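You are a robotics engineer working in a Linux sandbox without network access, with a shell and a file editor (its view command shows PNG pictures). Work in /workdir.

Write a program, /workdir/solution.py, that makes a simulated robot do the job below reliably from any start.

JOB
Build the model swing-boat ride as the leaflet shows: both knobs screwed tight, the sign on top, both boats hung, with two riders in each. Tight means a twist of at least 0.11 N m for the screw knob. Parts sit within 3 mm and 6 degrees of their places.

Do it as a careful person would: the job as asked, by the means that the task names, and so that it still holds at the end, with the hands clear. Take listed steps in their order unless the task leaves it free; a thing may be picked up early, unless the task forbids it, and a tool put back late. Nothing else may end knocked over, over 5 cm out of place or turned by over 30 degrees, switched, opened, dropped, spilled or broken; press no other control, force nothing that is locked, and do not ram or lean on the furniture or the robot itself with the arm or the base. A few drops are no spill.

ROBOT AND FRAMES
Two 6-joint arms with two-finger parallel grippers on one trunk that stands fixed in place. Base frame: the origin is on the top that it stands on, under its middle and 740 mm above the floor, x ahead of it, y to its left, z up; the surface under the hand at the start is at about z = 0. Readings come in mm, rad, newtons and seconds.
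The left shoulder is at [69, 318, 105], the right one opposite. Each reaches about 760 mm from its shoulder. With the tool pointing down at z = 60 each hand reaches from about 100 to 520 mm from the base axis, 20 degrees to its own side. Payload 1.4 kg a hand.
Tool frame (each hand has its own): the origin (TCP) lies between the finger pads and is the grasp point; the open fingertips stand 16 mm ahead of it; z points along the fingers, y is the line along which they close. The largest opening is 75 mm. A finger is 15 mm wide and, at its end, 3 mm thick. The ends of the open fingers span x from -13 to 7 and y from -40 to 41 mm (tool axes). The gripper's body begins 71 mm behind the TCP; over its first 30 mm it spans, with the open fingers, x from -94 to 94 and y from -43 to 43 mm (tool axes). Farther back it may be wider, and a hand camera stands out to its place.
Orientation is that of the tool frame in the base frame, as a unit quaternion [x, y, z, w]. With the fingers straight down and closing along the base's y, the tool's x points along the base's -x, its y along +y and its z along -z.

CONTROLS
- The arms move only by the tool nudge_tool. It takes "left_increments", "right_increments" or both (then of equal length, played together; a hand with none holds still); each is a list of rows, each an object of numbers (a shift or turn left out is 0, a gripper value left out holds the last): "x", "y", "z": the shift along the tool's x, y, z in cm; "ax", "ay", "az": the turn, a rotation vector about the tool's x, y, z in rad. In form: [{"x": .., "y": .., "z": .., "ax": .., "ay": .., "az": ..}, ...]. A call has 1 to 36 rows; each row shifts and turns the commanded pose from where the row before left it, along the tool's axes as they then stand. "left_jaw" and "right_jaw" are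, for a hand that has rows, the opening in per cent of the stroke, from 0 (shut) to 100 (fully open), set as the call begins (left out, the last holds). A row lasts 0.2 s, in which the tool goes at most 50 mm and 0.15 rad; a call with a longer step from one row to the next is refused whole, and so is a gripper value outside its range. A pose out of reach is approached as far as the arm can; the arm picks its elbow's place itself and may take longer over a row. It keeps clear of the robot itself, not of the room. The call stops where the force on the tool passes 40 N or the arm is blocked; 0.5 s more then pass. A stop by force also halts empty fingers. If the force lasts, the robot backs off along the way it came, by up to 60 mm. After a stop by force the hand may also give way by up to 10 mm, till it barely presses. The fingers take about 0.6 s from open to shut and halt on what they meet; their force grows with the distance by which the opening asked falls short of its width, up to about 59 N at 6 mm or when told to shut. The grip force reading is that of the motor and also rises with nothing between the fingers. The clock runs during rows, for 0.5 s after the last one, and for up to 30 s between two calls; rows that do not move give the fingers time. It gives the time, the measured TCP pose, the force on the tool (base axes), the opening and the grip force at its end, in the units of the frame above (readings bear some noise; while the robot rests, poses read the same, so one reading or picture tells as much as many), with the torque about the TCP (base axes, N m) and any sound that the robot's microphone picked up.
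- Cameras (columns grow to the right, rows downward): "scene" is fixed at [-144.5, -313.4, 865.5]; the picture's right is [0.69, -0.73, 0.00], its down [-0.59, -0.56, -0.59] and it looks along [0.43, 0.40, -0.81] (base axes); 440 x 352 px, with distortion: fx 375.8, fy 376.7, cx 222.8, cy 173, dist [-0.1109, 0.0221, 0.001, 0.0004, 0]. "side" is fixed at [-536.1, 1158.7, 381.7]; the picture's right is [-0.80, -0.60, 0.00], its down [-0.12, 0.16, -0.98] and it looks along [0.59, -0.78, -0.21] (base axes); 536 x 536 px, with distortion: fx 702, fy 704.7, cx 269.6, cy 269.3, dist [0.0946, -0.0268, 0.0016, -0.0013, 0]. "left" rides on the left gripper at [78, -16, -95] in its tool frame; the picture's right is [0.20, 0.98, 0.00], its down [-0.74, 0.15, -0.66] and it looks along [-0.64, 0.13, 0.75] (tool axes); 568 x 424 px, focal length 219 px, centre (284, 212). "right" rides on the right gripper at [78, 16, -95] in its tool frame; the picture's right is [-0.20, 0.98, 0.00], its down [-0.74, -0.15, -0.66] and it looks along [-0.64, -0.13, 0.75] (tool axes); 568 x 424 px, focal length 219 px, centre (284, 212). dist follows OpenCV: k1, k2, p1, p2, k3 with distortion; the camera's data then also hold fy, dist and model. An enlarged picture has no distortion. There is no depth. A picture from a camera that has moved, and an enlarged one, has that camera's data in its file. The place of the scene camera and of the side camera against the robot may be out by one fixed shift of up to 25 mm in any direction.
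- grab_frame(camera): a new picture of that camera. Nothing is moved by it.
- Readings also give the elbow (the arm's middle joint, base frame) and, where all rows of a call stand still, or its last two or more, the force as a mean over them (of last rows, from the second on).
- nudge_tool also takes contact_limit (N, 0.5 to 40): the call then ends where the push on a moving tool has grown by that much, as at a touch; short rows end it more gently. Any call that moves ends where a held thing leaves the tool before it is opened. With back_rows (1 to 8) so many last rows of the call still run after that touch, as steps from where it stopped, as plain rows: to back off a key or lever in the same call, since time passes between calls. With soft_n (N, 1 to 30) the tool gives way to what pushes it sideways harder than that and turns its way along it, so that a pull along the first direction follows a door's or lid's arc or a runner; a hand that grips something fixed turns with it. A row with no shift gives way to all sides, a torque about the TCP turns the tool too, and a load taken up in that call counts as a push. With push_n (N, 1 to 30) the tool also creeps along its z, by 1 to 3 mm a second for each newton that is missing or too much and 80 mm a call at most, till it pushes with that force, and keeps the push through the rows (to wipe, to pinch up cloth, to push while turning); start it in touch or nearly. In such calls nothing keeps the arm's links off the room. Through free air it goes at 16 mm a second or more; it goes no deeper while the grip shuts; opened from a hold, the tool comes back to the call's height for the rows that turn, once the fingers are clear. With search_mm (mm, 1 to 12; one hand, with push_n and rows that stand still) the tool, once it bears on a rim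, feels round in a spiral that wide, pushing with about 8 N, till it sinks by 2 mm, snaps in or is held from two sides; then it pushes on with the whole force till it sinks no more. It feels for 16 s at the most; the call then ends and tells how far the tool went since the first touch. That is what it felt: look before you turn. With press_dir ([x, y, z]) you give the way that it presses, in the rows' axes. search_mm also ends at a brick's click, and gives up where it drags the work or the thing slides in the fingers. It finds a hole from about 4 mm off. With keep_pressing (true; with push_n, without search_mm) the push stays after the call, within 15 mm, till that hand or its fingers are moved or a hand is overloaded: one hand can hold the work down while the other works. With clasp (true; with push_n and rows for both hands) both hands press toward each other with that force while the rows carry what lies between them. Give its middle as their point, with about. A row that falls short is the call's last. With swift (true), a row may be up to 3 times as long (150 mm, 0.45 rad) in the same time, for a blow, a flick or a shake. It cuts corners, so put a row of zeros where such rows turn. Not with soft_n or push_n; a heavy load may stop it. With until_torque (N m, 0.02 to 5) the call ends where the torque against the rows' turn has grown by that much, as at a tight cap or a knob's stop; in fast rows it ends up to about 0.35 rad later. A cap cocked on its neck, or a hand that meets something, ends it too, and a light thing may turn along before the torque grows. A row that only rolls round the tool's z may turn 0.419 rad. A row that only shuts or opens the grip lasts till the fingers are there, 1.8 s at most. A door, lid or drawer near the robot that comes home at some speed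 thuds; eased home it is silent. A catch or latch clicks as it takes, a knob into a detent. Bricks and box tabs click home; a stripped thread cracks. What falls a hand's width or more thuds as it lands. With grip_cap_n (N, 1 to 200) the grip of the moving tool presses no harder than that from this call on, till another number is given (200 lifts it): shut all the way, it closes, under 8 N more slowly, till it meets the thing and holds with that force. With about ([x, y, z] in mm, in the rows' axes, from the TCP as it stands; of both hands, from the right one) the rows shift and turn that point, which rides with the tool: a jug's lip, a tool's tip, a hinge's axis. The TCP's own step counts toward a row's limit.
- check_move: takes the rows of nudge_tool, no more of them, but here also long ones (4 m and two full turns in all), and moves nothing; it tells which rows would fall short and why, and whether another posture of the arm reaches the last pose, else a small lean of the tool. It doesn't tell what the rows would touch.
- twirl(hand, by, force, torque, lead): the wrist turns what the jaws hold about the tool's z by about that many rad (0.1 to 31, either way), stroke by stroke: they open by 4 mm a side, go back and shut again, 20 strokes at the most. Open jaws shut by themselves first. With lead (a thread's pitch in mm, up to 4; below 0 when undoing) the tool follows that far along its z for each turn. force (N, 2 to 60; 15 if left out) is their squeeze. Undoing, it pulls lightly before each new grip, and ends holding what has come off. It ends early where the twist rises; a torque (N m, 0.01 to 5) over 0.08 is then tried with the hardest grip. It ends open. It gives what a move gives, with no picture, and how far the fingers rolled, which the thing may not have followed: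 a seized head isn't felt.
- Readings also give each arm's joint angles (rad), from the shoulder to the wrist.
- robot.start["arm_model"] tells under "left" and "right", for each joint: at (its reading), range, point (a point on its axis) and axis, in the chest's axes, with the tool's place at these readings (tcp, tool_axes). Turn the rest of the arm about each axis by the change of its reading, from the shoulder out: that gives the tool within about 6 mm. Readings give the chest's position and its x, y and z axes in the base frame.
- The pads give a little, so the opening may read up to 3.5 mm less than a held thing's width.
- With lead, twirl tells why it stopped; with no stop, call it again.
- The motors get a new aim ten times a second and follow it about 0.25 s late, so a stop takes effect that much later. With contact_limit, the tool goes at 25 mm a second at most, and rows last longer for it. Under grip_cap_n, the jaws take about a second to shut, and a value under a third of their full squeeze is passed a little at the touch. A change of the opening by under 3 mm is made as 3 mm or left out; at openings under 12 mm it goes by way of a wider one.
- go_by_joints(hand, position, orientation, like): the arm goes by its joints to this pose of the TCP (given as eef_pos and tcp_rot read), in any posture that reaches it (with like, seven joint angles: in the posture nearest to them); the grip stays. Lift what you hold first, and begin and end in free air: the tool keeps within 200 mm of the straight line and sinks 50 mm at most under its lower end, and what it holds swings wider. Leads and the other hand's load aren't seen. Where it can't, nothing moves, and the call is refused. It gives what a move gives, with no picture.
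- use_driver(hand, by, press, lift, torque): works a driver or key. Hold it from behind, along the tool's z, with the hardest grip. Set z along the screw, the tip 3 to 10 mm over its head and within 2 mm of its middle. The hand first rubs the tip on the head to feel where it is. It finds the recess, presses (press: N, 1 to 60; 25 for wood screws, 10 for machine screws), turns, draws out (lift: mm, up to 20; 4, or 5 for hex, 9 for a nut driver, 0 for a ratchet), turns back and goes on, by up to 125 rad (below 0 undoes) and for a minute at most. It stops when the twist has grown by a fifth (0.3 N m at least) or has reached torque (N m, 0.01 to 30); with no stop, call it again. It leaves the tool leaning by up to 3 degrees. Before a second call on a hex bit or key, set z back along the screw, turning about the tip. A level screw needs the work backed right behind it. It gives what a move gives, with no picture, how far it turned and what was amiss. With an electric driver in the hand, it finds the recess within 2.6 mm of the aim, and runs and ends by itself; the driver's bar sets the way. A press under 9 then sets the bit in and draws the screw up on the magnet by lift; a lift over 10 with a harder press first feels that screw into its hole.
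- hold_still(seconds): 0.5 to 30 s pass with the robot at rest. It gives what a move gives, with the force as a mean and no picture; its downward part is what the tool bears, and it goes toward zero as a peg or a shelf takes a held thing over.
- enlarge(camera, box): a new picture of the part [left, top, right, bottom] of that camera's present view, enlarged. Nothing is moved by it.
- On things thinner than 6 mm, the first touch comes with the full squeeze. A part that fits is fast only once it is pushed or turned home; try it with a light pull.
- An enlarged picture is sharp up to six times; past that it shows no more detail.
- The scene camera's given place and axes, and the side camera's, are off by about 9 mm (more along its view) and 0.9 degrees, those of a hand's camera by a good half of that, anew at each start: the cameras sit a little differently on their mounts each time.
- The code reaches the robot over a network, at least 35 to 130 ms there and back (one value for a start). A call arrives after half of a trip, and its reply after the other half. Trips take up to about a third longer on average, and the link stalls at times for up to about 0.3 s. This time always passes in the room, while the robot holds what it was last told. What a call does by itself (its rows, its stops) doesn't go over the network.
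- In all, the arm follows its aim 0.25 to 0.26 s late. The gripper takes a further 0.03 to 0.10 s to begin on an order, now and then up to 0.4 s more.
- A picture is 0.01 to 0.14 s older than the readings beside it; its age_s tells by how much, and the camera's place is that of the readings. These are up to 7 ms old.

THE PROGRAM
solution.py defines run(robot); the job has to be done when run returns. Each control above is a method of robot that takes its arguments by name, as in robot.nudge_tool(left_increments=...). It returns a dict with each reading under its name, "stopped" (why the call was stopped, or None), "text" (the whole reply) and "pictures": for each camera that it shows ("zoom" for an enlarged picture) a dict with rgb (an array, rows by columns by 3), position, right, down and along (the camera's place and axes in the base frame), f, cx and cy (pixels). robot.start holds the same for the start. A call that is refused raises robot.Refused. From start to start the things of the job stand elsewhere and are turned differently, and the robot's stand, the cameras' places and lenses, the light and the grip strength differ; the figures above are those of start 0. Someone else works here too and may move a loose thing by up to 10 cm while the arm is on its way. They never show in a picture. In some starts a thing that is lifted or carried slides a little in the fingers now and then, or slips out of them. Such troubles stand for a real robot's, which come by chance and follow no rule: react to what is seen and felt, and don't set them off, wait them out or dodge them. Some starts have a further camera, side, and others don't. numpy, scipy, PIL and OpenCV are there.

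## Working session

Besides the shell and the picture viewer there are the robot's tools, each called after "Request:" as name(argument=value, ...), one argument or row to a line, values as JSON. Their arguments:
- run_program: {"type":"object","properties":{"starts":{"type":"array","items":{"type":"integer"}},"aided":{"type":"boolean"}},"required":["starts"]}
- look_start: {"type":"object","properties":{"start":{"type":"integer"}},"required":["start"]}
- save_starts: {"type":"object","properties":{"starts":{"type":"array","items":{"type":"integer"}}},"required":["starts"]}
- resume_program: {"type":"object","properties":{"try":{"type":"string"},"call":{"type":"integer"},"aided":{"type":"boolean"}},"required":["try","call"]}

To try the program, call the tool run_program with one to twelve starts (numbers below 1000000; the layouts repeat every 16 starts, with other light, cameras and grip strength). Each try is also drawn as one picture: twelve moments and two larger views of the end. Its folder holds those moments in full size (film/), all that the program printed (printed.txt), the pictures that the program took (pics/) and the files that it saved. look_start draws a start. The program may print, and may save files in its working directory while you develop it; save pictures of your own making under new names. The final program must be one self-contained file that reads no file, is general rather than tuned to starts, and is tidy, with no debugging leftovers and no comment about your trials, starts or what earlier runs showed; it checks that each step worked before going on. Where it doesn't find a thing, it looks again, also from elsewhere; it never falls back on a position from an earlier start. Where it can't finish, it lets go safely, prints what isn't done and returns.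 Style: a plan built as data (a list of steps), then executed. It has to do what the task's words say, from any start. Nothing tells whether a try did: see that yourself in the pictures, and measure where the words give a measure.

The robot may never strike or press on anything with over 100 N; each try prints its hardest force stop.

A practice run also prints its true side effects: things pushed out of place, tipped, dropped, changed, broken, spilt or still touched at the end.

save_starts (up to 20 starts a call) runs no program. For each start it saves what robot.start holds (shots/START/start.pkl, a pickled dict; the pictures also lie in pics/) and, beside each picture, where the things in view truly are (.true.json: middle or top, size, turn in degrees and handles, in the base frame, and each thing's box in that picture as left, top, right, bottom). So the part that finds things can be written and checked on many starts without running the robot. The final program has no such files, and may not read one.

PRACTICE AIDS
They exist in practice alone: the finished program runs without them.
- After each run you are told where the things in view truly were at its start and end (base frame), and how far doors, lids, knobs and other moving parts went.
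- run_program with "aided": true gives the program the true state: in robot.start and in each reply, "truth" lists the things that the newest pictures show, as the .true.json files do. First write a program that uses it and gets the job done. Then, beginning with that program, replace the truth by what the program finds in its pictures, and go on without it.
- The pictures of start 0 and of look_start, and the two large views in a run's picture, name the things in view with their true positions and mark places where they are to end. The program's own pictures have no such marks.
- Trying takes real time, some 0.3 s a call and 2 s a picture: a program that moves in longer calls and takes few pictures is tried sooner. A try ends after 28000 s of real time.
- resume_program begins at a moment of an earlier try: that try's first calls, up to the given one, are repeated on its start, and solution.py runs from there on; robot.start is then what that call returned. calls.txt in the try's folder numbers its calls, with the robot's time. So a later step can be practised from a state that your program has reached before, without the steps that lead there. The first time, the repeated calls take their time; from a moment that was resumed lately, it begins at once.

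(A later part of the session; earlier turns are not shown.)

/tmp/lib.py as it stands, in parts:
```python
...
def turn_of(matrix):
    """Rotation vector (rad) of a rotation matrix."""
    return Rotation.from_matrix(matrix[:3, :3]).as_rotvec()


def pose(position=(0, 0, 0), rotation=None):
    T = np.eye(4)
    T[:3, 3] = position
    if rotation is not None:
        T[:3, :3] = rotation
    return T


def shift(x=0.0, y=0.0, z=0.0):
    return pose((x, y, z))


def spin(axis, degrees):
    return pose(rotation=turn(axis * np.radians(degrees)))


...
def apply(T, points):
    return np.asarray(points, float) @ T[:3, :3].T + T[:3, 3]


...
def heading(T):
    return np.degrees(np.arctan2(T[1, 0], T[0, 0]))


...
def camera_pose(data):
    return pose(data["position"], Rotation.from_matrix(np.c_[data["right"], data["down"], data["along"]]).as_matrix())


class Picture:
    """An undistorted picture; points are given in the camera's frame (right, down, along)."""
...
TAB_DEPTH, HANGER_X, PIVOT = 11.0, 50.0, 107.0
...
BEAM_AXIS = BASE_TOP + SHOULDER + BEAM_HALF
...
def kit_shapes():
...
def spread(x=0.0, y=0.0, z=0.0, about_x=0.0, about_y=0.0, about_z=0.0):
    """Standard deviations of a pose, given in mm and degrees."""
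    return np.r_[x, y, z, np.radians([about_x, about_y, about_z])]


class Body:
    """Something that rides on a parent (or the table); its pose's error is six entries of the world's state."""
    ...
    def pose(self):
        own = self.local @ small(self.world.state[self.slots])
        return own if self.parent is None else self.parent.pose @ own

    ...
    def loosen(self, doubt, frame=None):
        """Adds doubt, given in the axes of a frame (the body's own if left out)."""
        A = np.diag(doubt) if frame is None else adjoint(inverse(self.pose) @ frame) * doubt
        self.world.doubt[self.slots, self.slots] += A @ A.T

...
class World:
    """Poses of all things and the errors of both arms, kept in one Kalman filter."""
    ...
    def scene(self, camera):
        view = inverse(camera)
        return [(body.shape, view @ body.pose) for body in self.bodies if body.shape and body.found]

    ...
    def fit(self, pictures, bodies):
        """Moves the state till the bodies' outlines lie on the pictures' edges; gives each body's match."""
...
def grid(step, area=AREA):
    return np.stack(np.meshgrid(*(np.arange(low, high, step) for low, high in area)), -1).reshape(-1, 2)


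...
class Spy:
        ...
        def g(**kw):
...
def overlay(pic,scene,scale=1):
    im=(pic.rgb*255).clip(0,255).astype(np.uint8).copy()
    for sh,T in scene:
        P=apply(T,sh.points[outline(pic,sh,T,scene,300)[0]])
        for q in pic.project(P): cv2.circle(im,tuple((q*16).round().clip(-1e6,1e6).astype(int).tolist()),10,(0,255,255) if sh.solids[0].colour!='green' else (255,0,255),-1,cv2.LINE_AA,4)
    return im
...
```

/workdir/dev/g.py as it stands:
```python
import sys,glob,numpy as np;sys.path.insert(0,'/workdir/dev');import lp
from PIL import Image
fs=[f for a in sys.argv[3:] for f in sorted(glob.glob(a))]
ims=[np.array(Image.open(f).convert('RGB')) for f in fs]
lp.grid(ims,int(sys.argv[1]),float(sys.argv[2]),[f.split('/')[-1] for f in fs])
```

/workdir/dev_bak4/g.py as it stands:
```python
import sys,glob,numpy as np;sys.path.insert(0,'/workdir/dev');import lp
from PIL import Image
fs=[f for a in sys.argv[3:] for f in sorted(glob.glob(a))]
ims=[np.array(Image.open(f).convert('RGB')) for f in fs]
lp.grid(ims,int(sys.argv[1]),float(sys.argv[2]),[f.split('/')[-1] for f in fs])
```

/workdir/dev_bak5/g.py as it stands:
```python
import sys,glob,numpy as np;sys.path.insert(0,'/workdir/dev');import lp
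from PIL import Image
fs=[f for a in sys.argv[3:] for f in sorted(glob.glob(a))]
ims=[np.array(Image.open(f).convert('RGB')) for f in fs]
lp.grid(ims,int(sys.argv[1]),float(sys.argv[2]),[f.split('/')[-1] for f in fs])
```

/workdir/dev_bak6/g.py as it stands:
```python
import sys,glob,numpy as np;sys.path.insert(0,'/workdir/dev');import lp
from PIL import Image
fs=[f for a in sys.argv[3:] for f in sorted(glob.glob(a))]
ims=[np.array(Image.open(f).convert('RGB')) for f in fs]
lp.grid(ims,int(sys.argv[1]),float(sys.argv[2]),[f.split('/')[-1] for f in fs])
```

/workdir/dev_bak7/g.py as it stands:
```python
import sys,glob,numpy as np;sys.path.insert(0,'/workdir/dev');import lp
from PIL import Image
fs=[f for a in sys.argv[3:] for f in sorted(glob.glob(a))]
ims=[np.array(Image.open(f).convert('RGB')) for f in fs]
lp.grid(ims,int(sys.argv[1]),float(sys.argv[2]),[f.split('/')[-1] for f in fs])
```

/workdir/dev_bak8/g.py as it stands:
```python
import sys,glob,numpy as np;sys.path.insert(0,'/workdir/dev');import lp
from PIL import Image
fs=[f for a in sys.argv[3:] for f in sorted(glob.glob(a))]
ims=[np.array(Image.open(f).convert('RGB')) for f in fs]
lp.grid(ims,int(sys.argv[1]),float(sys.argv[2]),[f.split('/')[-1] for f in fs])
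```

```bash
cd /workdir/dev; cat p5_track.py; sed -n 60,170p p7_plan.py; cat ld.py; cat x18.py | head -120
```

```text
# ---------------------------------------------------------------- what the robot believes

def adjoint(T):
    """Takes a small shift and turn in T's own axes to the same motion in the outer frame."""
    A = np.zeros((6, 6))
    A[:3, :3] = A[3:, 3:] = T[:3, :3]
    A[:3, 3:] = np.cross(T[:3, 3], T[:3, :3].T).T
    return A


def spread(x=0.0, y=0.0, z=0.0, about_x=0.0, about_y=0.0, about_z=0.0):
    """Standard deviations of a pose, given in mm and degrees."""
    return np.r_[x, y, z, np.radians([about_x, about_y, about_z])]


class Body:
    """Something that rides on a parent (or the table); its pose's error is six entries of the world's state."""

    def __init__(self, world, kind, shape, parent, local, doubt):
        self.world, self.kind, self.shape, self.parent, self.local = world, kind, shape, parent, local
        self.slots, self.found, self.sightings = world.grow(doubt), True, 0
        world.bodies.append(self)

    @property
    def pose(self):
        own = self.local @ small(self.world.state[self.slots])
        return own if self.parent is None else self.parent.pose @ own

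    def motions(self):
        """How each entry of the state moves this body."""
        G = np.zeros((6, len(self.world.state))) if self.parent is None else self.parent.motions()
        G[:, self.slots] += adjoint(self.pose)
        return G

    def loosen(self, doubt, frame=None):
        """Adds doubt, given in the axes of a frame (the body's own if left out)."""
        A = np.diag(doubt) if frame is None else adjoint(inverse(self.pose) @ frame) * doubt
        self.world.doubt[self.slots, self.slots] += A @ A.T

    def put(self, parent, T, doubt, frame=None):
        """From now on the body rides on this parent; it stands at T."""
        self.parent, self.local = parent, T if parent is None else inverse(parent.pose) @ T
        self.world.doubt[self.slots, :] = self.world.doubt[:, self.slots] = 0
        self.loosen(doubt, frame)

    def carrier(self):
        """The arm that this body moves with, if any."""
        return self.parent and self.parent.carrier()


class World:
    """Poses of all things and the errors of both arms, kept in one Kalman filter."""

    def __init__(self):
        self.state, self.doubt, self.bodies = np.zeros(0), np.zeros((0, 0)), []

    def grow(self, doubt):
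        slots = slice(len(self.state), len(self.state) + len(doubt))
        self.state, self.doubt = np.r_[self.state, np.zeros(len(doubt))], np.pad(self.doubt, (0, len(doubt)))
        self.doubt[slots, slots] = np.diag(np.square(doubt))
        return slots

    def save(self):
        return self.state.copy(), self.doubt.copy(), [(body.parent, body.local, body.found) for body in self.bodies]

    def restore(self, saved):
        self.state, self.doubt = saved[0].copy(), saved[1].copy()
        for body, standing in zip(self.bodies, saved[2]):
            body.parent, body.local, body.found = standing

    def scene(self, camera):
        view = inverse(camera)
        return [(body.shape, view @ body.pose) for body in self.bodies if body.shape and body.found]

    def levers(self, picture, body, points, normals):
        """Edge points in the picture, and how far each moves along its normal for a small motion of the body."""
        C, points = picture.camera.pose, apply(body.pose, points)
        seen = apply(inverse(C), points)
        push = np.c_[normals, -np.sum(normals * seen[:, :2], 1) / seen[:, 2]] * picture.f / seen[:, 2:] @ C[:3, :3].T
        return picture.project(seen), np.c_[push, np.cross(points, push)], picture.f / seen[:, 2]

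    def anchor(self, picture, body, T, blur):
        """Moves the state so that the body shows in the picture as one at T now would, within the blur (mm)."""
        corners = np.repeat(list(itertools.product(*zip(body.shape.low, body.shape.high))), 2, axis=0)
        normals, prior = np.tile(np.eye(2), (8, 1)), self.state.copy()
        wanted = picture.project(apply(inverse(picture.camera.pose) @ T, corners))
        for _ in range(3):
            pixels, levers, scale = self.levers(picture, body, corners, normals)
            H = levers @ (body.motions() - picture.camera.motions())
            gain = self.doubt @ H.T @ np.linalg.inv(H @ self.doubt @ H.T + np.diag((2 * blur * scale) ** 2))
            self.state = prior + gain @ (np.sum((wanted - pixels) * normals, 1) + H @ (self.state - prior))
        self.doubt = self.doubt - gain @ H @ self.doubt

    def fit(self, pictures, bodies):
        """Moves the state till the bodies' outlines lie on the pictures' edges; gives each body's match."""
        prior, doubt, match = self.state.copy(), self.doubt, {}
        reaches, outlines = {}, {}
        for stage in range(7):
            scenes = {picture: self.scene(picture.camera.pose) for picture in pictures}
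            sightings, last = [], stage > 0
            for picture, body in itertools.product(pictures, bodies):
                key = picture, body
                if reaches.get(key, np.inf) > 7:
                    seen = inverse(picture.camera.pose) @ body.pose
                    outlines[key] = outline(picture, body.shape, seen, scenes[picture])
                index, normals = outlines[key]
                if len(index) < 8:
                    reaches[key] = 8 if stage < 2 else 0
                    continue
                G = body.motions() - picture.camera.motions()
                pixels, levers, scale = self.levers(picture, body, body.shape.points[index], normals)
                wander = np.sqrt(np.percentile(np.sum(levers @ (G @ doubt @ G.T) * levers, 1), 80))
                reach = int(np.clip(max(3 * wander + 1, 0.4 * reaches.get(key, 0)), 3, 45))
                reaches[key], last = reach, last and reach <= max(4, 0.8 * scale.mean())
                if reach > 1.2 * body.shape.radius * scale.mean():
                    continue
                colours = np.array([solid.colour for solid in body.shape.solids])[body.shape.owner[index]]
                offsets, clear = find_edges(picture, pixels, normals, colours, body.shape.rim[index], reach)
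                noise = np.hypot(max(0.4, reach / 7), 0.2 * scale)
                weight = clear * (clear > 0.25) * min(1, 30 / len(index)) / noise ** 2
                edges = pixels + offsets[:, None] * normals
                sightings.append((picture, body, index, normals, edges, weight, noise, clear))
            for _ in range(3):
                information, pull, match = np.zeros_like(doubt), np.zeros_like(prior), {}
                for picture, body, index, normals, edges, weight, noise, clear in sightings:
                    G = body.motions() - picture.camera.motions()
                    pixels, levers, scale = self.levers(picture, body, body.shape.points[index], normals)
                    miss = np.sum((edges - pixels) * normals, 1)
                    trust = weight / (1 + (miss / (2 * noise)) ** 2)
                    swelling = trust / (trust.sum() + 1 / (0.3 ** 2 + (0.2 * scale.mean()) ** 2))
                    weighted = (levers - swelling @ levers).T * trust
                    information += G.T @ (weighted @ levers) @ G
                    pull += G.T @ (weighted @ miss)
                    close = (clear > 0.25) & (abs(miss) < np.maximum(1.2, 0.7 * scale))
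                    match[body] = np.add(match.get(body, (0, 0)), (close.sum(), len(close)))
                doubt = np.linalg.solve(np.eye(len(prior)) + self.doubt @ information, self.doubt)
                self.state = prior + doubt @ (pull + information @ (self.state - prior))
            if last:
                break
        self.doubt = (doubt + doubt.T) / 2
        for body in self.bodies:
            body.local = body.local @ small(self.state[body.slots])
            self.state[body.slots] = 0
        return {body: good / count for body, (good, count) in match.items()}
def between_balls(centres, radii, other_centres, other_radii):
    return (np.linalg.norm(centres[:, None] - other_centres, axis=2) - radii[:, None] - other_radii).min()


class Space:
    """The free room round one arm, with the things standing as they do now and the other arm as it is or parked."""

    def __init__(self, arm, other, fixtures, skip, parked):
        self.arm, self.other = arm, other.berth(other.joints_for(other.parked) if parked else other.q)
        bodies = [body for body in arm.world.bodies if body.shape and body.found and body not in skip
                  and body.carrier() in (None, None if parked else other)]
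        self.obstacles = [(body.shape, body.pose) for body in bodies] + fixtures
        self.middles = np.array([apply(T, shape.middle) for shape, T in self.obstacles])
        self.radii = np.array([shape.radius for shape, _ in self.obstacles])
        self.load = [(arm.held.shape, arm.held.local)] if arm.held and arm.held not in skip else []

    def hand_room(self, T, width, cap):
        arm = self.arm
        moving = [(finger.shape, shift(y=side * width / 2)) for finger, side in zip(arm.fingers, SIDES)]
        moving += [(arm.palm.shape, np.eye(4)), (arm.camera.shape, arm.camera.local)]
        for shape, local in moving + self.load:
            A = T @ local
            gaps = np.linalg.norm(self.middles - apply(A, shape.middle), axis=1) - self.radii - shape.radius
            for k in np.flatnonzero(gaps < cap):
                cap = apart(*self.obstacles[k], shape, A, cap)
                if cap <= 0:
                    return cap
        return cap

    def arm_room(self, q):
        """Distance of the arm from the robot's other parts and of its links from the things."""
        centres, radii = self.arm.balls(q)
        room = min(between_balls(*self.arm.berth(q), *self.other), between_balls(centres[2:], radii[2:], *MAST),
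                   between_balls(centres[-4:], radii[-4:], centres[:7], radii[:7]), 30)
        links = centres[3:-4]
        for k in np.flatnonzero(np.linalg.norm(self.middles[:, None] - links, axis=2).min(1) < self.radii + 50):
            shape, T = self.obstacles[k]
            room = min(room, shape.distance(apply(inverse(T), links), 70) - 40)
        return room

    def room(self, q, width, cap):
        if self.arm.kin.room(q) < 0.015:
            return -5.0
        cap = min(cap, self.arm_room(q))
        return cap if cap <= 0 else self.hand_room(self.arm.chain(q)[0], width, cap)

    def passable(self, a, b, width, margin):
        """Whether the straight way between two postures keeps the margin."""
        length = abs(b - a) @ self.arm.levers(a)
        done = 0.0
        while done < length:
            room = self.room(a + (b - a) * done / length, width, margin + 20)
            if room < margin:
                return False
            done += max(5.0, 1.5 * (room - margin / 2))
        return True

    def route(self, goal, width):
        """Postures that lead from the present one to the goal; two trees grow toward each other."""
        kin = self.arm.kin
        start = np.clip(self.arm.q, kin.low + 0.02, kin.high - 0.02)
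        ends = min(self.room(q, width, 25) for q in (start, goal))
        if ends <= 0:
            raise Setback(f"the {self.arm.name} arm has no room")
        random = np.random.default_rng(0)
        for margin in (min(14.0, 0.8 * ends), min(7.0, 0.6 * ends)):
            trees = [[start]], [[goal]]
            if self.passable(start, goal, width, margin):
                return [goal]
            for trial in range(250):
                own, other = trees[trial % 2], trees[1 - trial % 2]
                path = own[random.integers(len(own))]
                T = self.arm.chain(path[-1])[0]
                step = random.normal([0, 0, 60], [45, 45, 40]) * random.uniform(0.4, 1.6)
                q = self.arm.joints_for(pose(step) @ T @ spin(Y, -random.uniform(-10, 25)))
                if q is None:
                    continue
                q = np.clip(q, kin.low + 0.06, kin.high - 0.06)
                if self.room(q, width, margin + 1) < margin or not self.passable(path[-1], q, width, margin):
                    continue
                own.append(path + [q])
                for meeting in sorted(other, key=lambda p: -self.arm.chain(p[-1])[0][2, 3])[:2]:
                    if self.passable(q, meeting[-1], width, margin):
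                        whole = own[-1] + meeting[::-1]
                        return self.shortened(whole[::-1] if trial % 2 else whole, width, margin)[1:]
        raise Setback(f"the {self.arm.name} arm finds no free way")

    def shortened(self, path, width, margin):
        for skip in range(len(path) - 2, 0, -1):
            if self.passable(path[skip - 1], path[skip + 1], width, margin):
                del path[skip]
        return path

    def merit(self, poses, widths, least, plenty=8.0):
        """How good a series of tool poses is by its room, or None where one can't be taken."""
        postures = [self.arm.joints_for(T) for T in poses]
        joint_room = min(self.arm.kin.room(q) for q in postures)
        if joint_room < 0.05 * least:
            return None
        room = plenty
        for q, width in zip(postures, widths):
            room = self.room(q, width, room)
            if room < least:
                return None
        stretch = max(0.0, 0.9 - min(q[2] for q in postures))
        return np.log(room) + np.log(min(joint_room, 0.22)) / 2 - stretch
import sys,types,pickle,glob,os
_src=''.join(open(f).read() for f in sorted(glob.glob('/workdir/dev/p[0-9]*_*.py'),key=lambda f:os.path.basename(f).split('_')[0]))+open("/workdir/dev/devlib.py").read()+open("/workdir/dev/devrun.py").read()
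open('/tmp/lib.py','w').write(_src)
m=types.ModuleType('<run_path>');sys.modules['<run_path>']=m;exec(compile(_src,'/tmp/lib.py','exec'),m.__dict__)
globals().update({k:v for k,v in m.__dict__.items() if not k.startswith('__')})
def ck(p): return pickle.load(open(glob.glob('/workdir/runs/'+p)[0],'rb'))[0]
def run(robot):
    S=Spy(robot);B=Dev(S);go(B)
```

```bash
cd /workdir/dev; cat p2_vision.py; cat p8b_scout.py
```

```text
# ---------------------------------------------------------------- seeing

# Colour: hue range (degrees), saturation range and brightness range.
COLOURS = {
    "green": ((95, 175), (0.2, 2), (0.08, 2)),
    "lawn": ((46, 175), (0.19, 2), (0.08, 2)),
    "red": ((-20, 11), (0.36, 2), (0.15, 2)),
    "yellow": ((38, 68), (0.33, 2), (0.35, 2)),
    "orange": ((10, 31), (0.61, 2), (0.33, 2)),
    "blue": ((-155, -75), (0.3, 2), (0.12, 2)),
    "wood": ((16, 40), (0.29, 0.66), (0.15, 2)),
    "white": ((-999, 999), (-1, 0.26), (0.47, 2)),
    "dark": ((-999, 999), (-1, 2), (-1, 0.36)),
    "finger": ((-999, 999), (-1, 0.3), (-1, 0.55)),
}
SOFTNESS = (5.0, 0.12, 0.15)
GREY = np.array([1.05, 1.0, 0.945])


def likeness(rgb, colour):
    """How well (0 to 1) pixels, as floats from 0 to 1, match a named colour."""
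    hsv = cv2.cvtColor(rgb, cv2.COLOR_RGB2HSV)
    hsv[..., 0] = (hsv[..., 0] + 180) % 360 - 180
    if colour in ("orange", "wood"):
        hsv[..., 1] *= 1 + 0.035 * np.clip(27 - hsv[..., 0], 0, 9)
    match = 1.0
    for k, (low, high) in enumerate(COLOURS[colour]):
        match = match * np.clip(0.5 + np.minimum(hsv[..., k] - low, high - hsv[..., k]) / SOFTNESS[k], 0, 1)
    return match


def camera_pose(data):
    return pose(data["position"], Rotation.from_matrix(np.c_[data["right"], data["down"], data["along"]]).as_matrix())


class Picture:
    """An undistorted picture; points are given in the camera's frame (right, down, along)."""

    def __init__(self, data, camera):
        self.rgb, self.camera = (data["rgb"] * camera.gains / 255).astype(np.float32), camera
        self.f, self.centre = data["f"], np.array([data["cx"], data["cy"]]) - 0.5
        self.size = np.array(self.rgb.shape[1::-1])

    def project(self, points):
        return points[..., :2] / np.maximum(points[..., 2:], 1e-3) * self.f + self.centre

    def rays(self, pixels):
        return unit(np.c_[(pixels - self.centre) / self.f, np.ones(len(pixels))])

    def holds(self, pixels, margin=0):
        return np.all((pixels >= margin) & (pixels <= self.size - 1 - margin), axis=-1)

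    def sample(self, pixels):
        pixels = pixels.astype(np.float32)
        return cv2.remap(self.rgb, pixels[..., 0], pixels[..., 1], cv2.INTER_LINEAR, borderMode=cv2.BORDER_REPLICATE)


def cast(rays, scene):
    """Distance to, and colour of, what each ray from the camera meets first; scene lists (shape, pose)."""
    nearest, colour = np.full(len(rays), np.inf), np.full(len(rays), "", dtype="U8")
    for shape, T in scene:
        middle = apply(T, shape.middle)
        near = np.flatnonzero(middle @ middle - np.maximum(rays @ middle, 0) ** 2 < shape.radius ** 2)
        if len(near):
            origin, local = inverse(T)[:3, 3], rays[near] @ T[:3, :3]
            for solid in shape.solids:
                distance = solid.hit(origin, local)
                first = distance < nearest[near]
                nearest[near[first]], colour[near[first]] = distance[first], solid.colour
    return nearest, colour


def outline(picture, shape, T, scene, most=220):
    """Edge points of a shape that should show in the picture: indices, and outward normals in it."""
    view = shape.points - inverse(T)[:3, 3]
    facing = np.sum(view * shape.first, 1), np.sum(view * shape.second, 1)
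    index = np.flatnonzero(np.where(shape.rim, facing[0] < -0.15 * np.linalg.norm(view, axis=1),
                                    facing[0] * facing[1] < 0))
    points = apply(T, shape.points[index])
    pixels = picture.project(points)
    keep = (points[:, 2] > 15) & picture.holds(pixels, 4)
    keep &= np.array([solid.colour in COLOURS for solid in shape.solids])[shape.owner[index]]
    index, points, pixels = index[keep], points[keep], pixels[keep]
    if not len(index):
        return index, pixels
    ahead = picture.project(points + 0.1 * shape.tangents[index] @ T[:3, :3].T) - pixels
    normals = unit(ahead[:, ::-1] * [1, -1])
    outward = np.where(shape.rim[index, None], shape.second[index], shape.first[index] + shape.second[index])
    middles = apply(T, np.array([solid.middle for solid in shape.solids])[shape.owner[index]])
    inner = np.where(shape.rim[index, None], points - 0.1 * outward @ T[:3, :3].T, points + 0.01 * (middles - points))
    normals *= np.where(np.sum((picture.project(inner) - pixels) * normals, 1) > 0, -1, 1)[:, None]
    cell = np.c_[pixels // 2.5, np.round(normals)].astype(int)
    pick = np.sort(np.unique(cell, axis=0, return_index=True)[1])
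    pick = pick[np.linspace(0, len(pick) - 1, min(len(pick), 2 * most)).astype(int)]
    index, points, pixels, normals = index[pick], points[pick], pixels[pick], normals[pick]

    distance = np.linalg.norm(points, axis=1)
    own = np.array([solid.colour for solid in shape.solids])[shape.owner[index]]
    depth, colour = cast(picture.rays(np.vstack([pixels - 1.5 * normals, pixels + 2.5 * normals])), scene)
    (inside, outside), (near, far) = colour.reshape(2, -1), depth.reshape(2, -1)
    slack = np.where(shape.rim[index], 3 + 20 * distance / picture.f, 0)
    keep = (inside == own) & (cast(unit(points), scene)[0] > distance - 1.5)
    keep &= np.where(shape.rim[index], (outside == own) & (np.minimum(near, far) > distance - slack),
                     (outside != own) & (far > distance - 6))
    pick = np.flatnonzero(keep)
    pick = pick[np.linspace(0, len(pick) - 1, min(len(pick), most)).astype(int)]
    return index[pick], normals[pick]


def find_edges(picture, pixels, normals, colours, rims, reach):
    """Searches along each normal for the thing's edge: offsets (px) and how clear each edge is (0 to 1)."""
    band = 3
    offsets = np.arange(-reach - band - 1, reach + band + 2)
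    line = pixels[:, None] + offsets[None, :, None] * normals[:, None]
    across = (normals[:, ::-1] * [1, -1])[:, None]
    rgb = sum(picture.sample(line + side * across) for side in (-1, 0, 1)) / np.float32(3)
    level = np.zeros(rgb.shape[:2])
    for colour in set(colours):
        level[colours == colour] = likeness(rgb[colours == colour], colour)
    total, light = np.cumsum(level, 1), np.cumsum(rgb[..., 1] + 0.02, 1)
    at = np.arange(band + 1, len(offsets) - band - 1)
    within, beyond = (total[:, at - 1] - total[:, at - band - 1]) / band, (total[:, at + band] - total[:, at]) / band
    brightening = (light[:, at + band] - light[:, at]) / (light[:, at - 1] - light[:, at - band - 1])
    step = np.where(rims[:, None], np.clip(3 - 3 * brightening, 0, 1) * within, within - beyond)
    step = np.where((colours == "finger")[:, None], np.clip(3 - 3 / brightening, 0, 1) * within, step)
    step = np.where((colours == "white")[:, None], np.maximum(step, np.clip(5 - 5 * brightening, 0, 1) * within), step)
    slope = np.zeros(rgb.shape[:2])
    slope[:, 1:-1] = np.linalg.norm(rgb[:, 2:] - rgb[:, :-2], axis=2)
    clear = np.maximum(step, 0) * np.clip(slope[:, at] / 0.15, 0, 1)
    clear *= picture.holds(line[:, at], 2)
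    score = clear * (1 + slope[:, at]) * np.exp(-0.5 * (offsets[at] / (reach + 1)) ** 2)
    rows, best = np.arange(len(pixels)), score.argmax(1)
    around = at[best, None] + np.arange(-1, 2)
    peak = np.take_along_axis(around, slope[rows[:, None], around].argmax(1)[:, None], 1)[:, 0]
    before, top, after = (slope[rows, peak + k] for k in (-1, 0, 1))
    fine = np.clip(0.5 * (after - before) / np.maximum(2 * top - before - after, 1e-3), -0.7, 0.7)
    return offsets[peak] + fine, clear[rows, best]


# ---------------------------------------------------------------- choosing where to look from

STANCES = (190, 205, 15), (250, 215, 20), (220, 290, 35)
POSTS = (220, 230, 30), (290, 190, 30), (300, 270, 30), (370, 160, 30), (380, 240, 30)


class Scout(Finder):
    """Takes the hands' cameras to where they show the most."""

    def rise(self, _):
        """Lifts both hands from where they start, and tips their cameras toward the table."""
        for arm in self.arms:
            T = arm.pose
            across = np.cross(unit((T[:3, 3] - arm.kin.points[0]) * [1, 1, 0]), Z)
            if T[2, 3] < 180:
                self.follow(arm, [arm.joints_near(pose(T[:3, 3] + Z * up, turn(across * np.radians(tilt)) @ T[:3, :3]))
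                                  for up, tilt in ((20, 0), (50, 8), (80, 18), (115, 30))], 15)

    def park(self, arm):
        self.travel(arm, arm.parked)

    def make_way(self, arm, poses):
        """Parks the other arm if it stands near any of these tool poses."""
        if min(self.between_arms(arm, arm.joints_near(T)) for T in poses) < self.elbow_room:
            self.park(self.other(arm))

    def sight(self, arm, points):
        """How well (0 to 1) the hand's camera shows each point."""
        C = arm.camera.pose
        seen = apply(inverse(C), points)
        distance = np.linalg.norm(seen, axis=1)
        clear = arm.lens.holds(arm.lens.project(seen), 22) & (seen[:, 2] > 30)
        clear[clear] = cast(unit(seen[clear]), self.world.scene(C))[0] > distance[clear] - 6
        return clear * np.minimum(350 / distance, 1) ** 2

    def vantages(self, arm, worth, stances):
        """Free poses round the arm's own base, each with what its view is worth, the best first."""
        space, rated = self.space(arm), []
        for azimuth, stance, roll in itertools.product(range(-60, 76, 15), stances, (0, -35, 35, -70, 70)):
            T = arm.posted(azimuth, *stance, roll)
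            q = arm.joints_for(T)
            if arm.kin.room(q) > 0.04:
                with arm.supposing(q):
                    rated.append((worth(arm) * (1 - abs(roll) / 700), T, q))
        rated.sort(key=lambda entry: -entry[0])
        return ((value, T) for value, T, q in rated if space.room(q, arm.width, 17) >= 16)

    def views(self, arms, interest, most):
        """Yields an arm and its picture from one vantage after another; interest rates spots (x, y) on the table."""
        cells, visited = grid(30), []
        points, fresh = np.c_[cells, np.full(len(cells), BASE_TOP + 3)], np.ones(len(cells))
        for _ in range(most):
            weights = interest(cells) * fresh
            wanted = weights > 0
            worth = lambda arm: self.sight(arm, points[wanted]) @ weights[wanted]
            offers = [(value, T, arm) for arm in arms for value, T in itertools.islice(
                (offer for offer in self.vantages(arm, worth, STANCES)
                 if all(np.linalg.norm(gap(offer[1], old) * [1, 1, 1, 150, 150, 150]) > 80 for old in visited)), 1)]
            if not offers:
                return
            _, T, arm = max(offers, key=lambda offer: offer[0])
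            visited.append(T)
            self.travel(arm, T)
            fresh *= 1 - 0.75 * self.sight(arm, points)
            yield arm, self.view(arm)

    def post(self, poses, point, radius):
        """Takes the right hand's camera to where it will show the left hand's work at these poses from another side."""
        left, right = self.arms
        postures = [left.joints_near(T) for T in poses]
        centres, radii = (np.concatenate(parts) for parts in zip(*map(left.berth, postures)))
        with left.supposing(postures[0]):
            edges = np.vstack([apply(body.pose, body.shape.points) for body in self.things()])
            edges = edges[np.linalg.norm(edges - point, axis=1) < radius]
            edges, own = edges[::len(edges) // 50 + 1], unit(point - left.camera.pose[:3, 3])

            def worth(arm):
                if between_balls(centres, radii, *arm.berth(arm.q)) < self.elbow_room:
                    return -1.0
                crosswise = np.linalg.norm(np.cross(own, unit(point - arm.camera.pose[:3, 3])))
                return self.sight(arm, edges).mean() * crosswise

            present = worth(right)
            best, T = next(self.vantages(right, worth, POSTS), (0, right.parked))
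        if present < 0.8 * best:
            self.travel(right, T)

    def cover(self, bodies, cells, margin=10):
        """Which spots lie under or beside these things."""
        near = np.zeros(len(cells), bool)
        for body in bodies:
            local = apply(inverse(body.pose), np.c_[cells, np.zeros(len(cells))])[:, :2]
            near |= np.all(abs(local) < body.shape.high[:2] + margin, axis=1)
        return near

    def interest(self, cells):
        """Where a look may help: at things seen only once, and wherever a missing thing could be."""
        weights = 3.0 * self.cover([body for body in self.things() if body.sightings < 2], cells, 25)
        if len(self.things("board")) < KIT["board"]:
            weights += 0.5 * ~self.cover(self.things(*FLAT), cells) * (abs(cells[:, 0] - 310) < 170)
        for body in self.missing():
            last_seen = np.linalg.norm(cells - body.pose[:2, 3], axis=1) < 110
            likely = last_seen if body.sightings else self.cover(self.things("board"), cells)
            weights += (0.05 + likely) / len(self.missing())
        return weights

    def scan(self, picture, extra=()):
        """Follows the known things in a picture, mends poor matches, finds new things; gives the first matches."""
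        match = self.study([picture], extra)
        for body in self.things():
            if body in match and body.parent is None:
                self.confirm(picture, body, match[body])
        self.discover(picture, KIT)
        return match

    def search(self, most):
        """Looks from one place after another, till every thing has been seen twice."""
        for arm, picture in self.views(self.arms, self.interest, most):
            self.scan(picture, arm.fingers)
            if sum(body.sightings > 1 for body in self.things()) == sum(KIT.values()):
                break

    def survey(self, _):
        """Learns both arms' errors on the base, then finds every thing of the kit."""
        left, right, base = self.left, self.right, self.base
        unseen = Shape([box((200, 900), (-500, 900), (0, 175), "")], spacing=100)
        self.fixtures[1:] = [(unseen, np.eye(4))]
        midway = lambda cells: np.exp(-np.sum(((cells - [280, 180]) / [130, 170]) ** 2, 1))
        on_base = lambda cells: self.cover([base], cells, 25)
        for arm, interest in ((left, midway), (right, on_base)):
            for count, (_, picture) in enumerate(self.views([arm], interest, 6)):
                if count == 0:
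                    self.calibrate(picture, arm)
                if any(self.adopt(picture, base, T, 0.72, arm is left) for T in self.guesses(picture, base, AREA)):
                    break
            else:
                raise Setback(f"the {arm.name} camera does not find the base")
            for _, picture in self.views([left], on_base, 2) if arm is left else [(arm, picture)]:
                self.scan(picture, arm.fingers)
        self.search(14)
        if len(self.things("board")) < KIT["board"]:
            raise Setback("the boards with the parts are not found")
        far = max(apply(board.pose, board.shape.corners)[:, 0].max() for board in self.things("board"))
        leaflet = Shape([box((0, 100), (-180, 600), (0, 300), "")], spacing=100)
        self.fixtures[-1] = leaflet, shift(far + 10) @ spin(Y, 25)
        self.surveyed = True
```

```bash
cd /workdir/dev; grep -n "def " devlib.py devrun.py | head -50; sed -n 1,80p devrun.py
```

```text
devlib.py:9:    def __init__(s,r,n=0): s.r=r;s.n=n;s.start=r.start;s.Refused=r.Refused;s.truth=r.start.get('truth');s.last=s.start0=r.start
devlib.py:10:    def __getattr__(s,k):
devlib.py:12:        def g(**kw):
devlib.py:22:def _mod():
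devlib.py:27:def checkpoint(B,tag):
devlib.py:30:def restore(robot,path):
devlib.py:33:def overlay(pic,scene,scale=1):
devlib.py:39:def snap(B,arm,tag,pictures=None):
devlib.py:41:def fmt(e): return f'{e[:3]} {np.degrees(e[3:])}'
devlib.py:42:def mt(m): return ' '.join(f'{b.kind}:{v:.2f}' for b,v in m.items())
devlib.py:43:def truth(B,name): return [(t['centre'],t.get('yaw'),t.get('tilt')) for t in B.robot.truth if t['name']==name]
devlib.py:44:def true_things(st):
devlib.py:48:def aligned(B,TT):
devlib.py:53:def err(kind,P,TT):
devlib.py:56:def note(*a): open('notes.txt','a').write(' '.join(map(str,a))+'\n')
devlib.py:57:def rel(thing,G): return fmt(gap(np.eye(4),inverse(G)@thing.pose))
devlib.py:58:def peek(B,arm,point,radius,tag):
devlib.py:60:def side(B,point,half=45,cam='side'):
devrun.py:2:def true_rel(B,thing):
devrun.py:15:    def study(s,pictures,extra=()):
devrun.py:22:    def check(s,arm,thing,planned):
devrun.py:24:    def regain(s,arm):
devrun.py:27:    def offset(s,thing,place,point=(0,0,0)):
devrun.py:29:    def best_ways(s,*a):
devrun.py:31:    def grasp(s,arm,thing,grip):
devrun.py:33:    def adopt(s,picture,body,guess,least,anew=True):
devrun.py:39:    def relay(s,thing,ends):
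devrun.py:45:    def accept(s,thing,place,way):
devrun.py:48:    def centre(s,st):
devrun.py:51:    def execute(s,plan):
devrun.py:57:    def recover(s,keep): print('   recover at',s.robot.n);note('  RECOVER',s.robot.n);super().recover(keep)
devrun.py:59:def go(B,upto=99):

def true_rel(B,thing):
    """truth of the nearest thing of this kind in the true base's frame"""
    name=next(k for k,v in NAMES.items() if v[0]==thing.kind);tr=B.robot.truth or []
    bs=[t for t in tr if t['name']=='ride base']
    if not bs: return ''
    Bt=shift(*bs[0]['centre'][:2])@spin(Z,bs[0]['yaw'])
    if abs(wrap(np.radians(heading(Bt)-heading(B.base.pose))))>1.6: Bt=Bt@spin(Z,180)
    want=apply(inverse(B.base.pose)@thing.pose,thing.shape.middle)
    c=[(apply(inverse(Bt),t['centre']),t) for t in tr if t['name']==name]
    if not c: return ''
    p,t=min(c,key=lambda x:np.linalg.norm(x[0]-want));return f"true-est {(p-want).round(1)} tilt {t.get('tilt')}"
class Dev(Builder):
    SNAP=True
    def study(s,pictures,extra=()):
        m=super().study(pictures,extra);s.m=m;h=s.left.held or s.right.held
        s.last=pictures;s.last_scene=[s.world.scene(p.camera.pose) for p in pictures]
        if s.SNAP and len(pictures)>=1: snap(s,None,'l')
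        note('   ',s.robot.n,' '.join(f'{b.kind[:3]}{"*"*(b is h)}{v*100:.0f}' for b,v in m.items() if b.kind!='finger'),true_rel(s,h) if h and h is not s.base else '')
        s.last=s.last_scene=None
        return m
    def check(s,arm,thing,planned):
        note('  check',s.robot.n,thing.kind);super().check(arm,thing,planned)
    def regain(s,arm):
        try: super().regain(arm)
        finally: print('   regain at',s.robot.n,true_rel(s,arm.held));note('  REGAIN',s.robot.n,true_rel(s,arm.held))
    def offset(s,thing,place,point=(0,0,0)):
        o=super().offset(thing,place,point);note('      off',s.robot.n,o.round(1));return o
    def best_ways(s,*a):
        w=super().best_ways(*a);note('  ways',len(w),w[:5]);return w
    def grasp(s,arm,thing,grip):
        note('  grasp',s.robot.n,arm.name,thing.kind,thing.pose[:3,3].round(),grip.azimuth,grip.tilt,grip.width);super().grasp(arm,thing,grip);note('  width',arm.width)
    def adopt(s,picture,body,guess,least,anew=True):
        r=super().adopt(picture,body,guess,least,anew)
        if s.surveyed:
            note('   adopt',s.robot.n,body.kind,guess[:3,3].round(),round(lean(guess)),r,apply(body.pose,body.shape.middle).round(),round(lean(body.pose)),true_rel(s,body) if r else '')
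            if r: s.last=[picture];s.last_scene=[s.world.scene(picture.camera.pose)];snap(s,None,'a');s.last=s.last_scene=None
        return r
    def relay(s,thing,ends):
        f=fallen(thing)
        if f: checkpoint(s,'su')
        r=super().relay(thing,ends)
        if f: print('   relay of fallen',s.robot.n,r,true_rel(s,thing))
        return r
    def accept(s,thing,place,way):
        try: super().accept(thing,place,way)
        finally: note('  accept',s.robot.n,round(s.m.get(thing,0),2),true_rel(s,thing))
    def centre(s,st):
        try: super().centre(st)
        finally: note('  centre',s.robot.n,true_rel(s,s.fitted[st.name]))
    def execute(s,plan):
        for k,st in enumerate(plan):
            note('STEP',st.name,s.robot.n,round(time.time()-T0));left=super().execute([st])
            if left: return plan[k:]
            s.done=getattr(s,'done',0)+1;s.m=None;checkpoint(s,str(s.done))
        return []
    def recover(s,keep): print('   recover at',s.robot.n);note('  RECOVER',s.robot.n);super().recover(keep)
T0=time.time()
def go(B,upto=99):
    left=B.execute(PLAN[getattr(B,'done',0):upto])
    B.finish();B.robot.grab_frame(camera='scene')
    print('LEFT' if left else 'DONE',left and left[0].name,B.robot.n,'calls',round(time.time()-T0),'s')
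```

```bash
cd /workdir/dev; cat > o1.py <<'E'
from ld import *
import json,lp
from PIL import Image
P='/workdir/runs/071_start7009/pics/'
S=kit_shapes()
def load(n):
    d=json.load(open(glob.glob(P+f'{n}_*.json')[0]));d['rgb']=np.array(Image.open(glob.glob(P+f'{n}_*.png')[0]).convert('RGB'));return d
def trial(names,b0,boat0,dr=(0,0,0)):
    w=World();cams={}
    base=Body(w,'base',S['base'],None,b0,spread(5,5,2,1,1,2))
    parts=[base]+[Body(w,k,S[k],base,T,spread(.3,.3,.2,.2,.2,.2)) for k,T in [('frame',shift(100,0,22)),('frame',shift(-100,0,22)),('beam',shift(z=BEAM_AXIS)),('knob',shift(100,0,BEAM_AXIS+6)),('knob',shift(-100,0,BEAM_AXIS+6)),('sign',shift(z=BEAM_AXIS+6))]]
    boat=Body(w,'boat',S['boat'],base,boat0,spread(4,6,6,6,2,3));parts.append(boat)
    pics=[]
    for n,side in names:
        d=load(n)
        if side not in cams:
            cams[side]=Body(w,'camera',None,None,camera_pose(d),spread(8,8,8,2.5,2.5,2.5));cams[side].gains=np.ones(3)
        pics.append(Picture(d,cams[side]))
    for k in range(3):
        m=w.fit(pics,parts)
        for c in cams.values(): c.loosen(spread(3,3,3,1,1,1))
        boat.loosen(spread(2,2,2,2,1,1))
    return sum(m.values()),m,w,pics,base,boat
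import sys
def best(names,behind,above):
    r=[];g=np.random.default_rng(0)
    for k in range(25):
        b0=shift(292+g.normal()*8,281+g.normal()*8,0)@spin(Z,-54+g.normal()*2)
        r.append(trial(names,b0,shift(-50,behind,BEAM_AXIS-PIVOT+above)))
    r.sort(key=lambda x:-x[0]);s,m,w,pics,base,boat=r[0]
    print(names,' '.join(f'{b.kind}:{v:.2f}' for b,v in m.items()))
    print(' base',base.pose[:3,3].round(1),round(heading(base.pose),1),'pivot off',(apply(boat.local,PIVOT*Z)-[-50,0,BEAM_AXIS]).round(1),np.degrees(turn_of(boat.local)).round(1))
    return [overlay(p,w.scene(p.camera.pose)) for p in pics]
ims=best([(867,'l'),(868,'l'),(869,'r')],28,17)+best([(862,'l'),(864,'l'),(865,'r')],70,17)+best([(882,'l'),(883,'l'),(884,'r')],20,0)
lp.grid(ims,3,0.85,['']*9)
E
time python3 o1.py
```

```text
[(867, 'l'), (868, 'l'), (869, 'r')] base:0.94 frame:0.96 frame:0.72 beam:0.86 knob:0.89 knob:0.87 sign:0.80 boat:0.50
 base [282.4 275.    0.1] -56.0 pivot off [ 0.3 27.7 16.7] [-0.  -0.2 -0.5]
[(862, 'l'), (864, 'l'), (865, 'r')] base:0.71 frame:0.73 beam:0.91 knob:0.91 sign:0.85 boat:0.27
 base [279.  268.3   2.1] -54.8 pivot off [-1.1 74.  10.8] [-5.4 -0.7  3.5]
[(882, 'l'), (883, 'l'), (884, 'r')] base:0.00 frame:0.67 frame:0.78 beam:0.72 knob:0.95 knob:0.78 sign:0.77 boat:0.29
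 base [271.1 274.1  -0.2] -53.8 pivot off [  2.1  22.2 -10.4] [-6.4  0.3  0.2]
real	1m33.230s
user	1m31.639s
sys	0m0.364s
```

View /tmp/m.png

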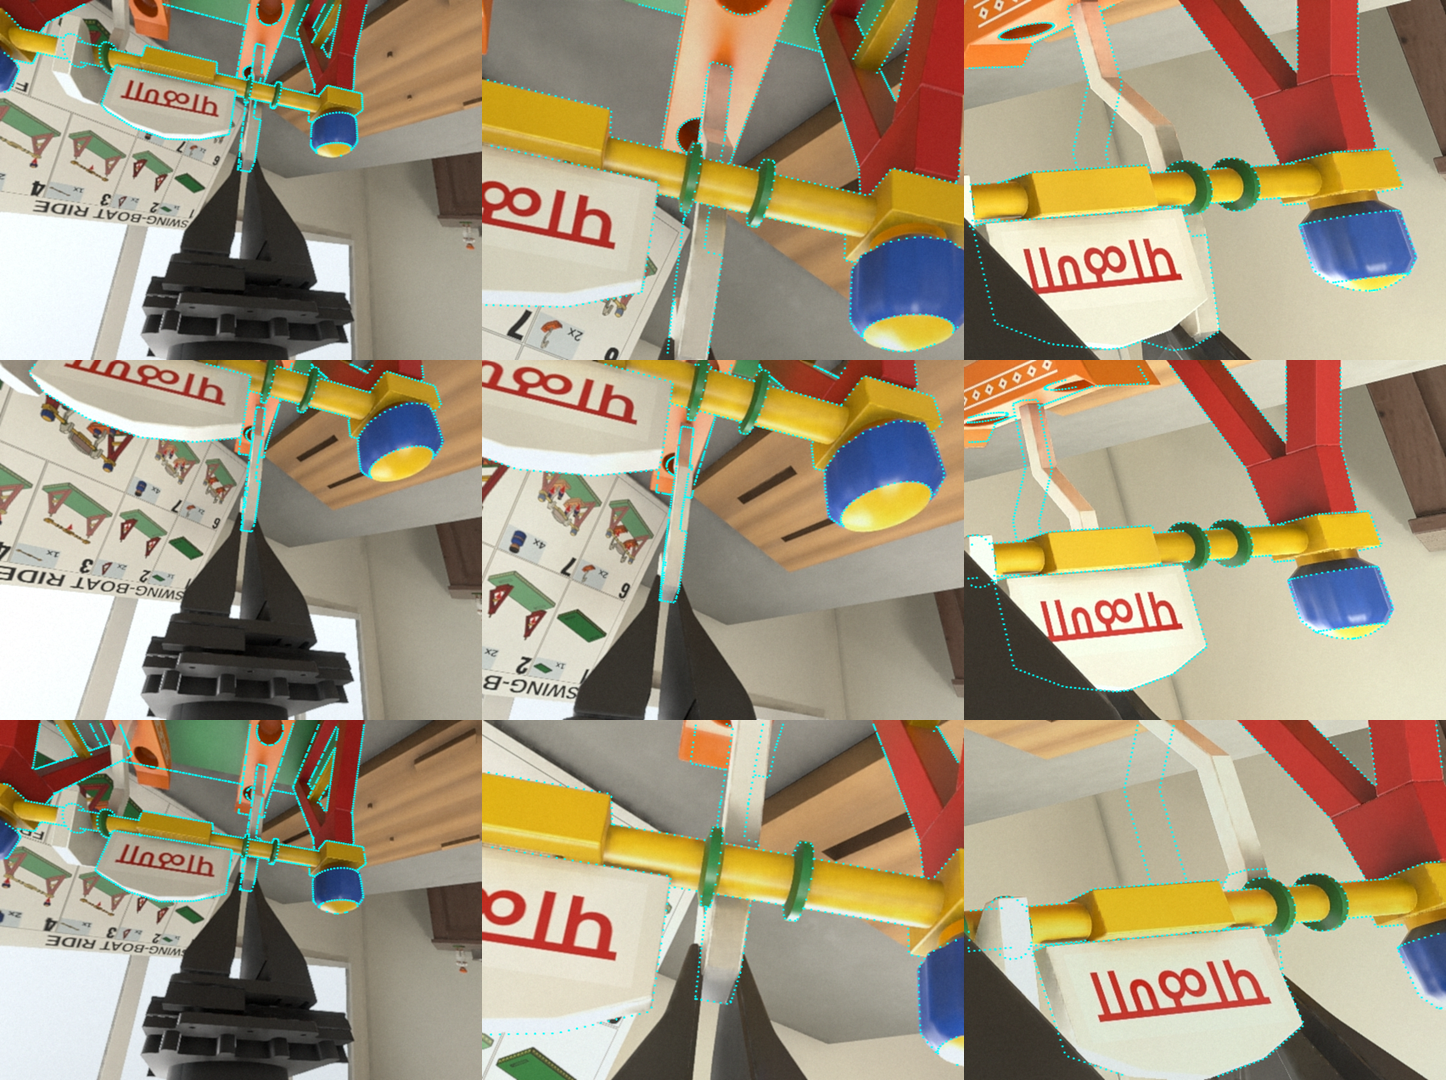

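```bash
cd /workdir/dev; P=../runs/071_start7009/pics; ls $P | grep -E "(left|right).png" | tail -48 | tr '\n' ' '; python3 g.py 4 0.62 $P/815_right.png $P/816_zoom.png $P/818_right.png $P/823_right.png $P/826_right.png $P/827_zoom.png $P/830_right.png $P/831_zoom.png $P/838_right.png $P/845_left.png $P/846_zoom.png $P/851_left.png
```

```text
481_left.png 482_right.png 499_left.png 505_left.png 510_left.png 707_left.png 708_right.png 710_left.png 711_right.png 713_left.png 714_right.png 716_left.png 717_right.png 727_left.png 732_left.png 734_left.png 737_left.png 744_left.png 745_right.png 749_left.png 756_left.png 762_left.png 770_left.png 773_left.png 780_left.png 787_left.png 788_right.png 792_left.png 796_left.png 806_left.png 815_right.png 818_right.png 823_right.png 826_right.png 830_right.png 838_right.png 845_left.png 851_left.png 855_left.png 862_left.png 863_right.png 867_left.png 882_left.png 888_left.png 891_left.png 894_left.png 897_left.png 900_left.png 
```

View /tmp/m.png

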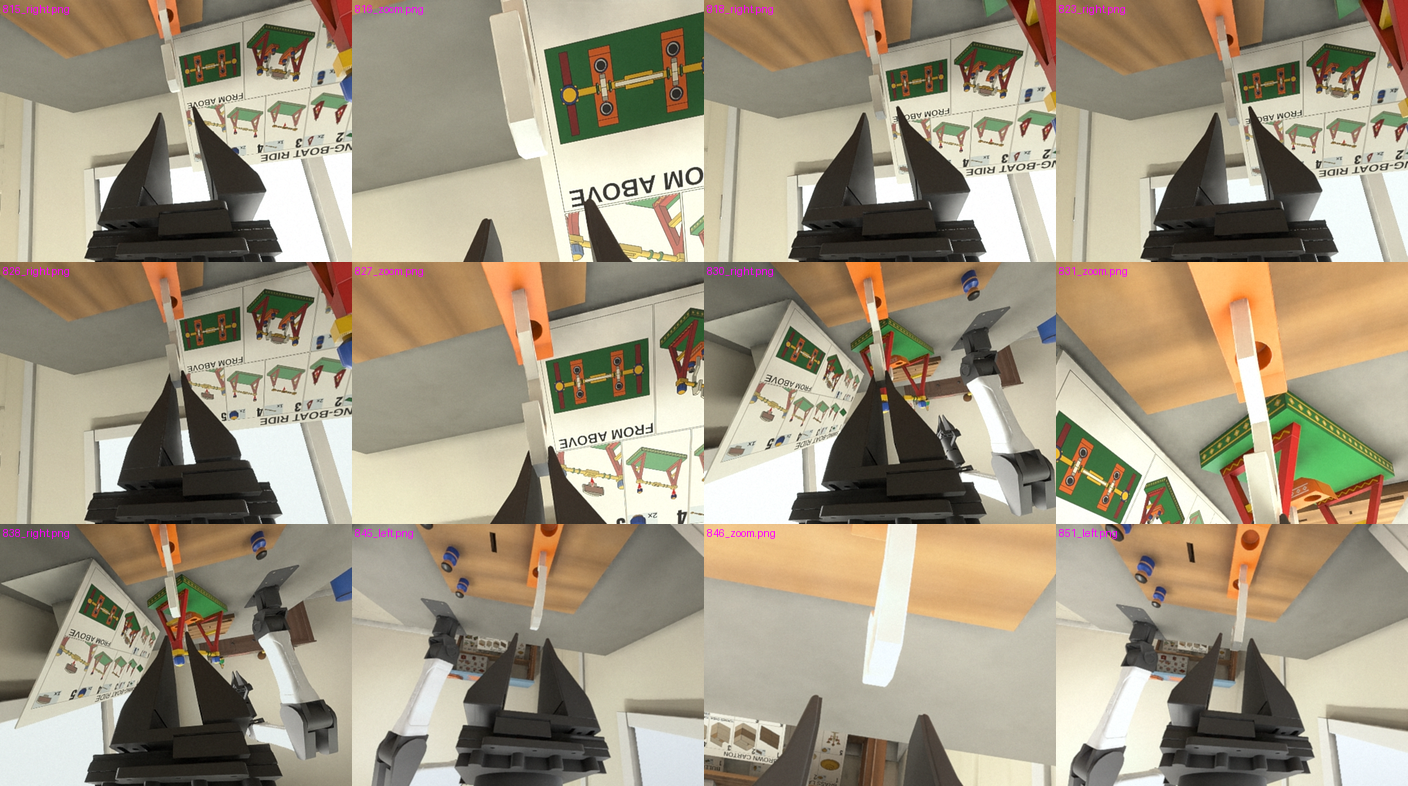

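Request:
save_starts(
  starts=[7002,7004,7009,7011],
)

```text
shots/7002: start.pkl, pics/000_scene.true.json, pics/000_right.true.json, pics/000_left.true.json, pics/000_side.true.json
shots/7004: start.pkl, pics/000_scene.true.json, pics/000_right.true.json, pics/000_left.true.json, pics/000_side.true.json
shots/7009: start.pkl, pics/000_scene.true.json, pics/000_right.true.json, pics/000_left.true.json, pics/000_side.true.json
shots/7011: start.pkl, pics/000_scene.true.json, pics/000_right.true.json, pics/000_left.true.json, pics/000_side.true.json
```

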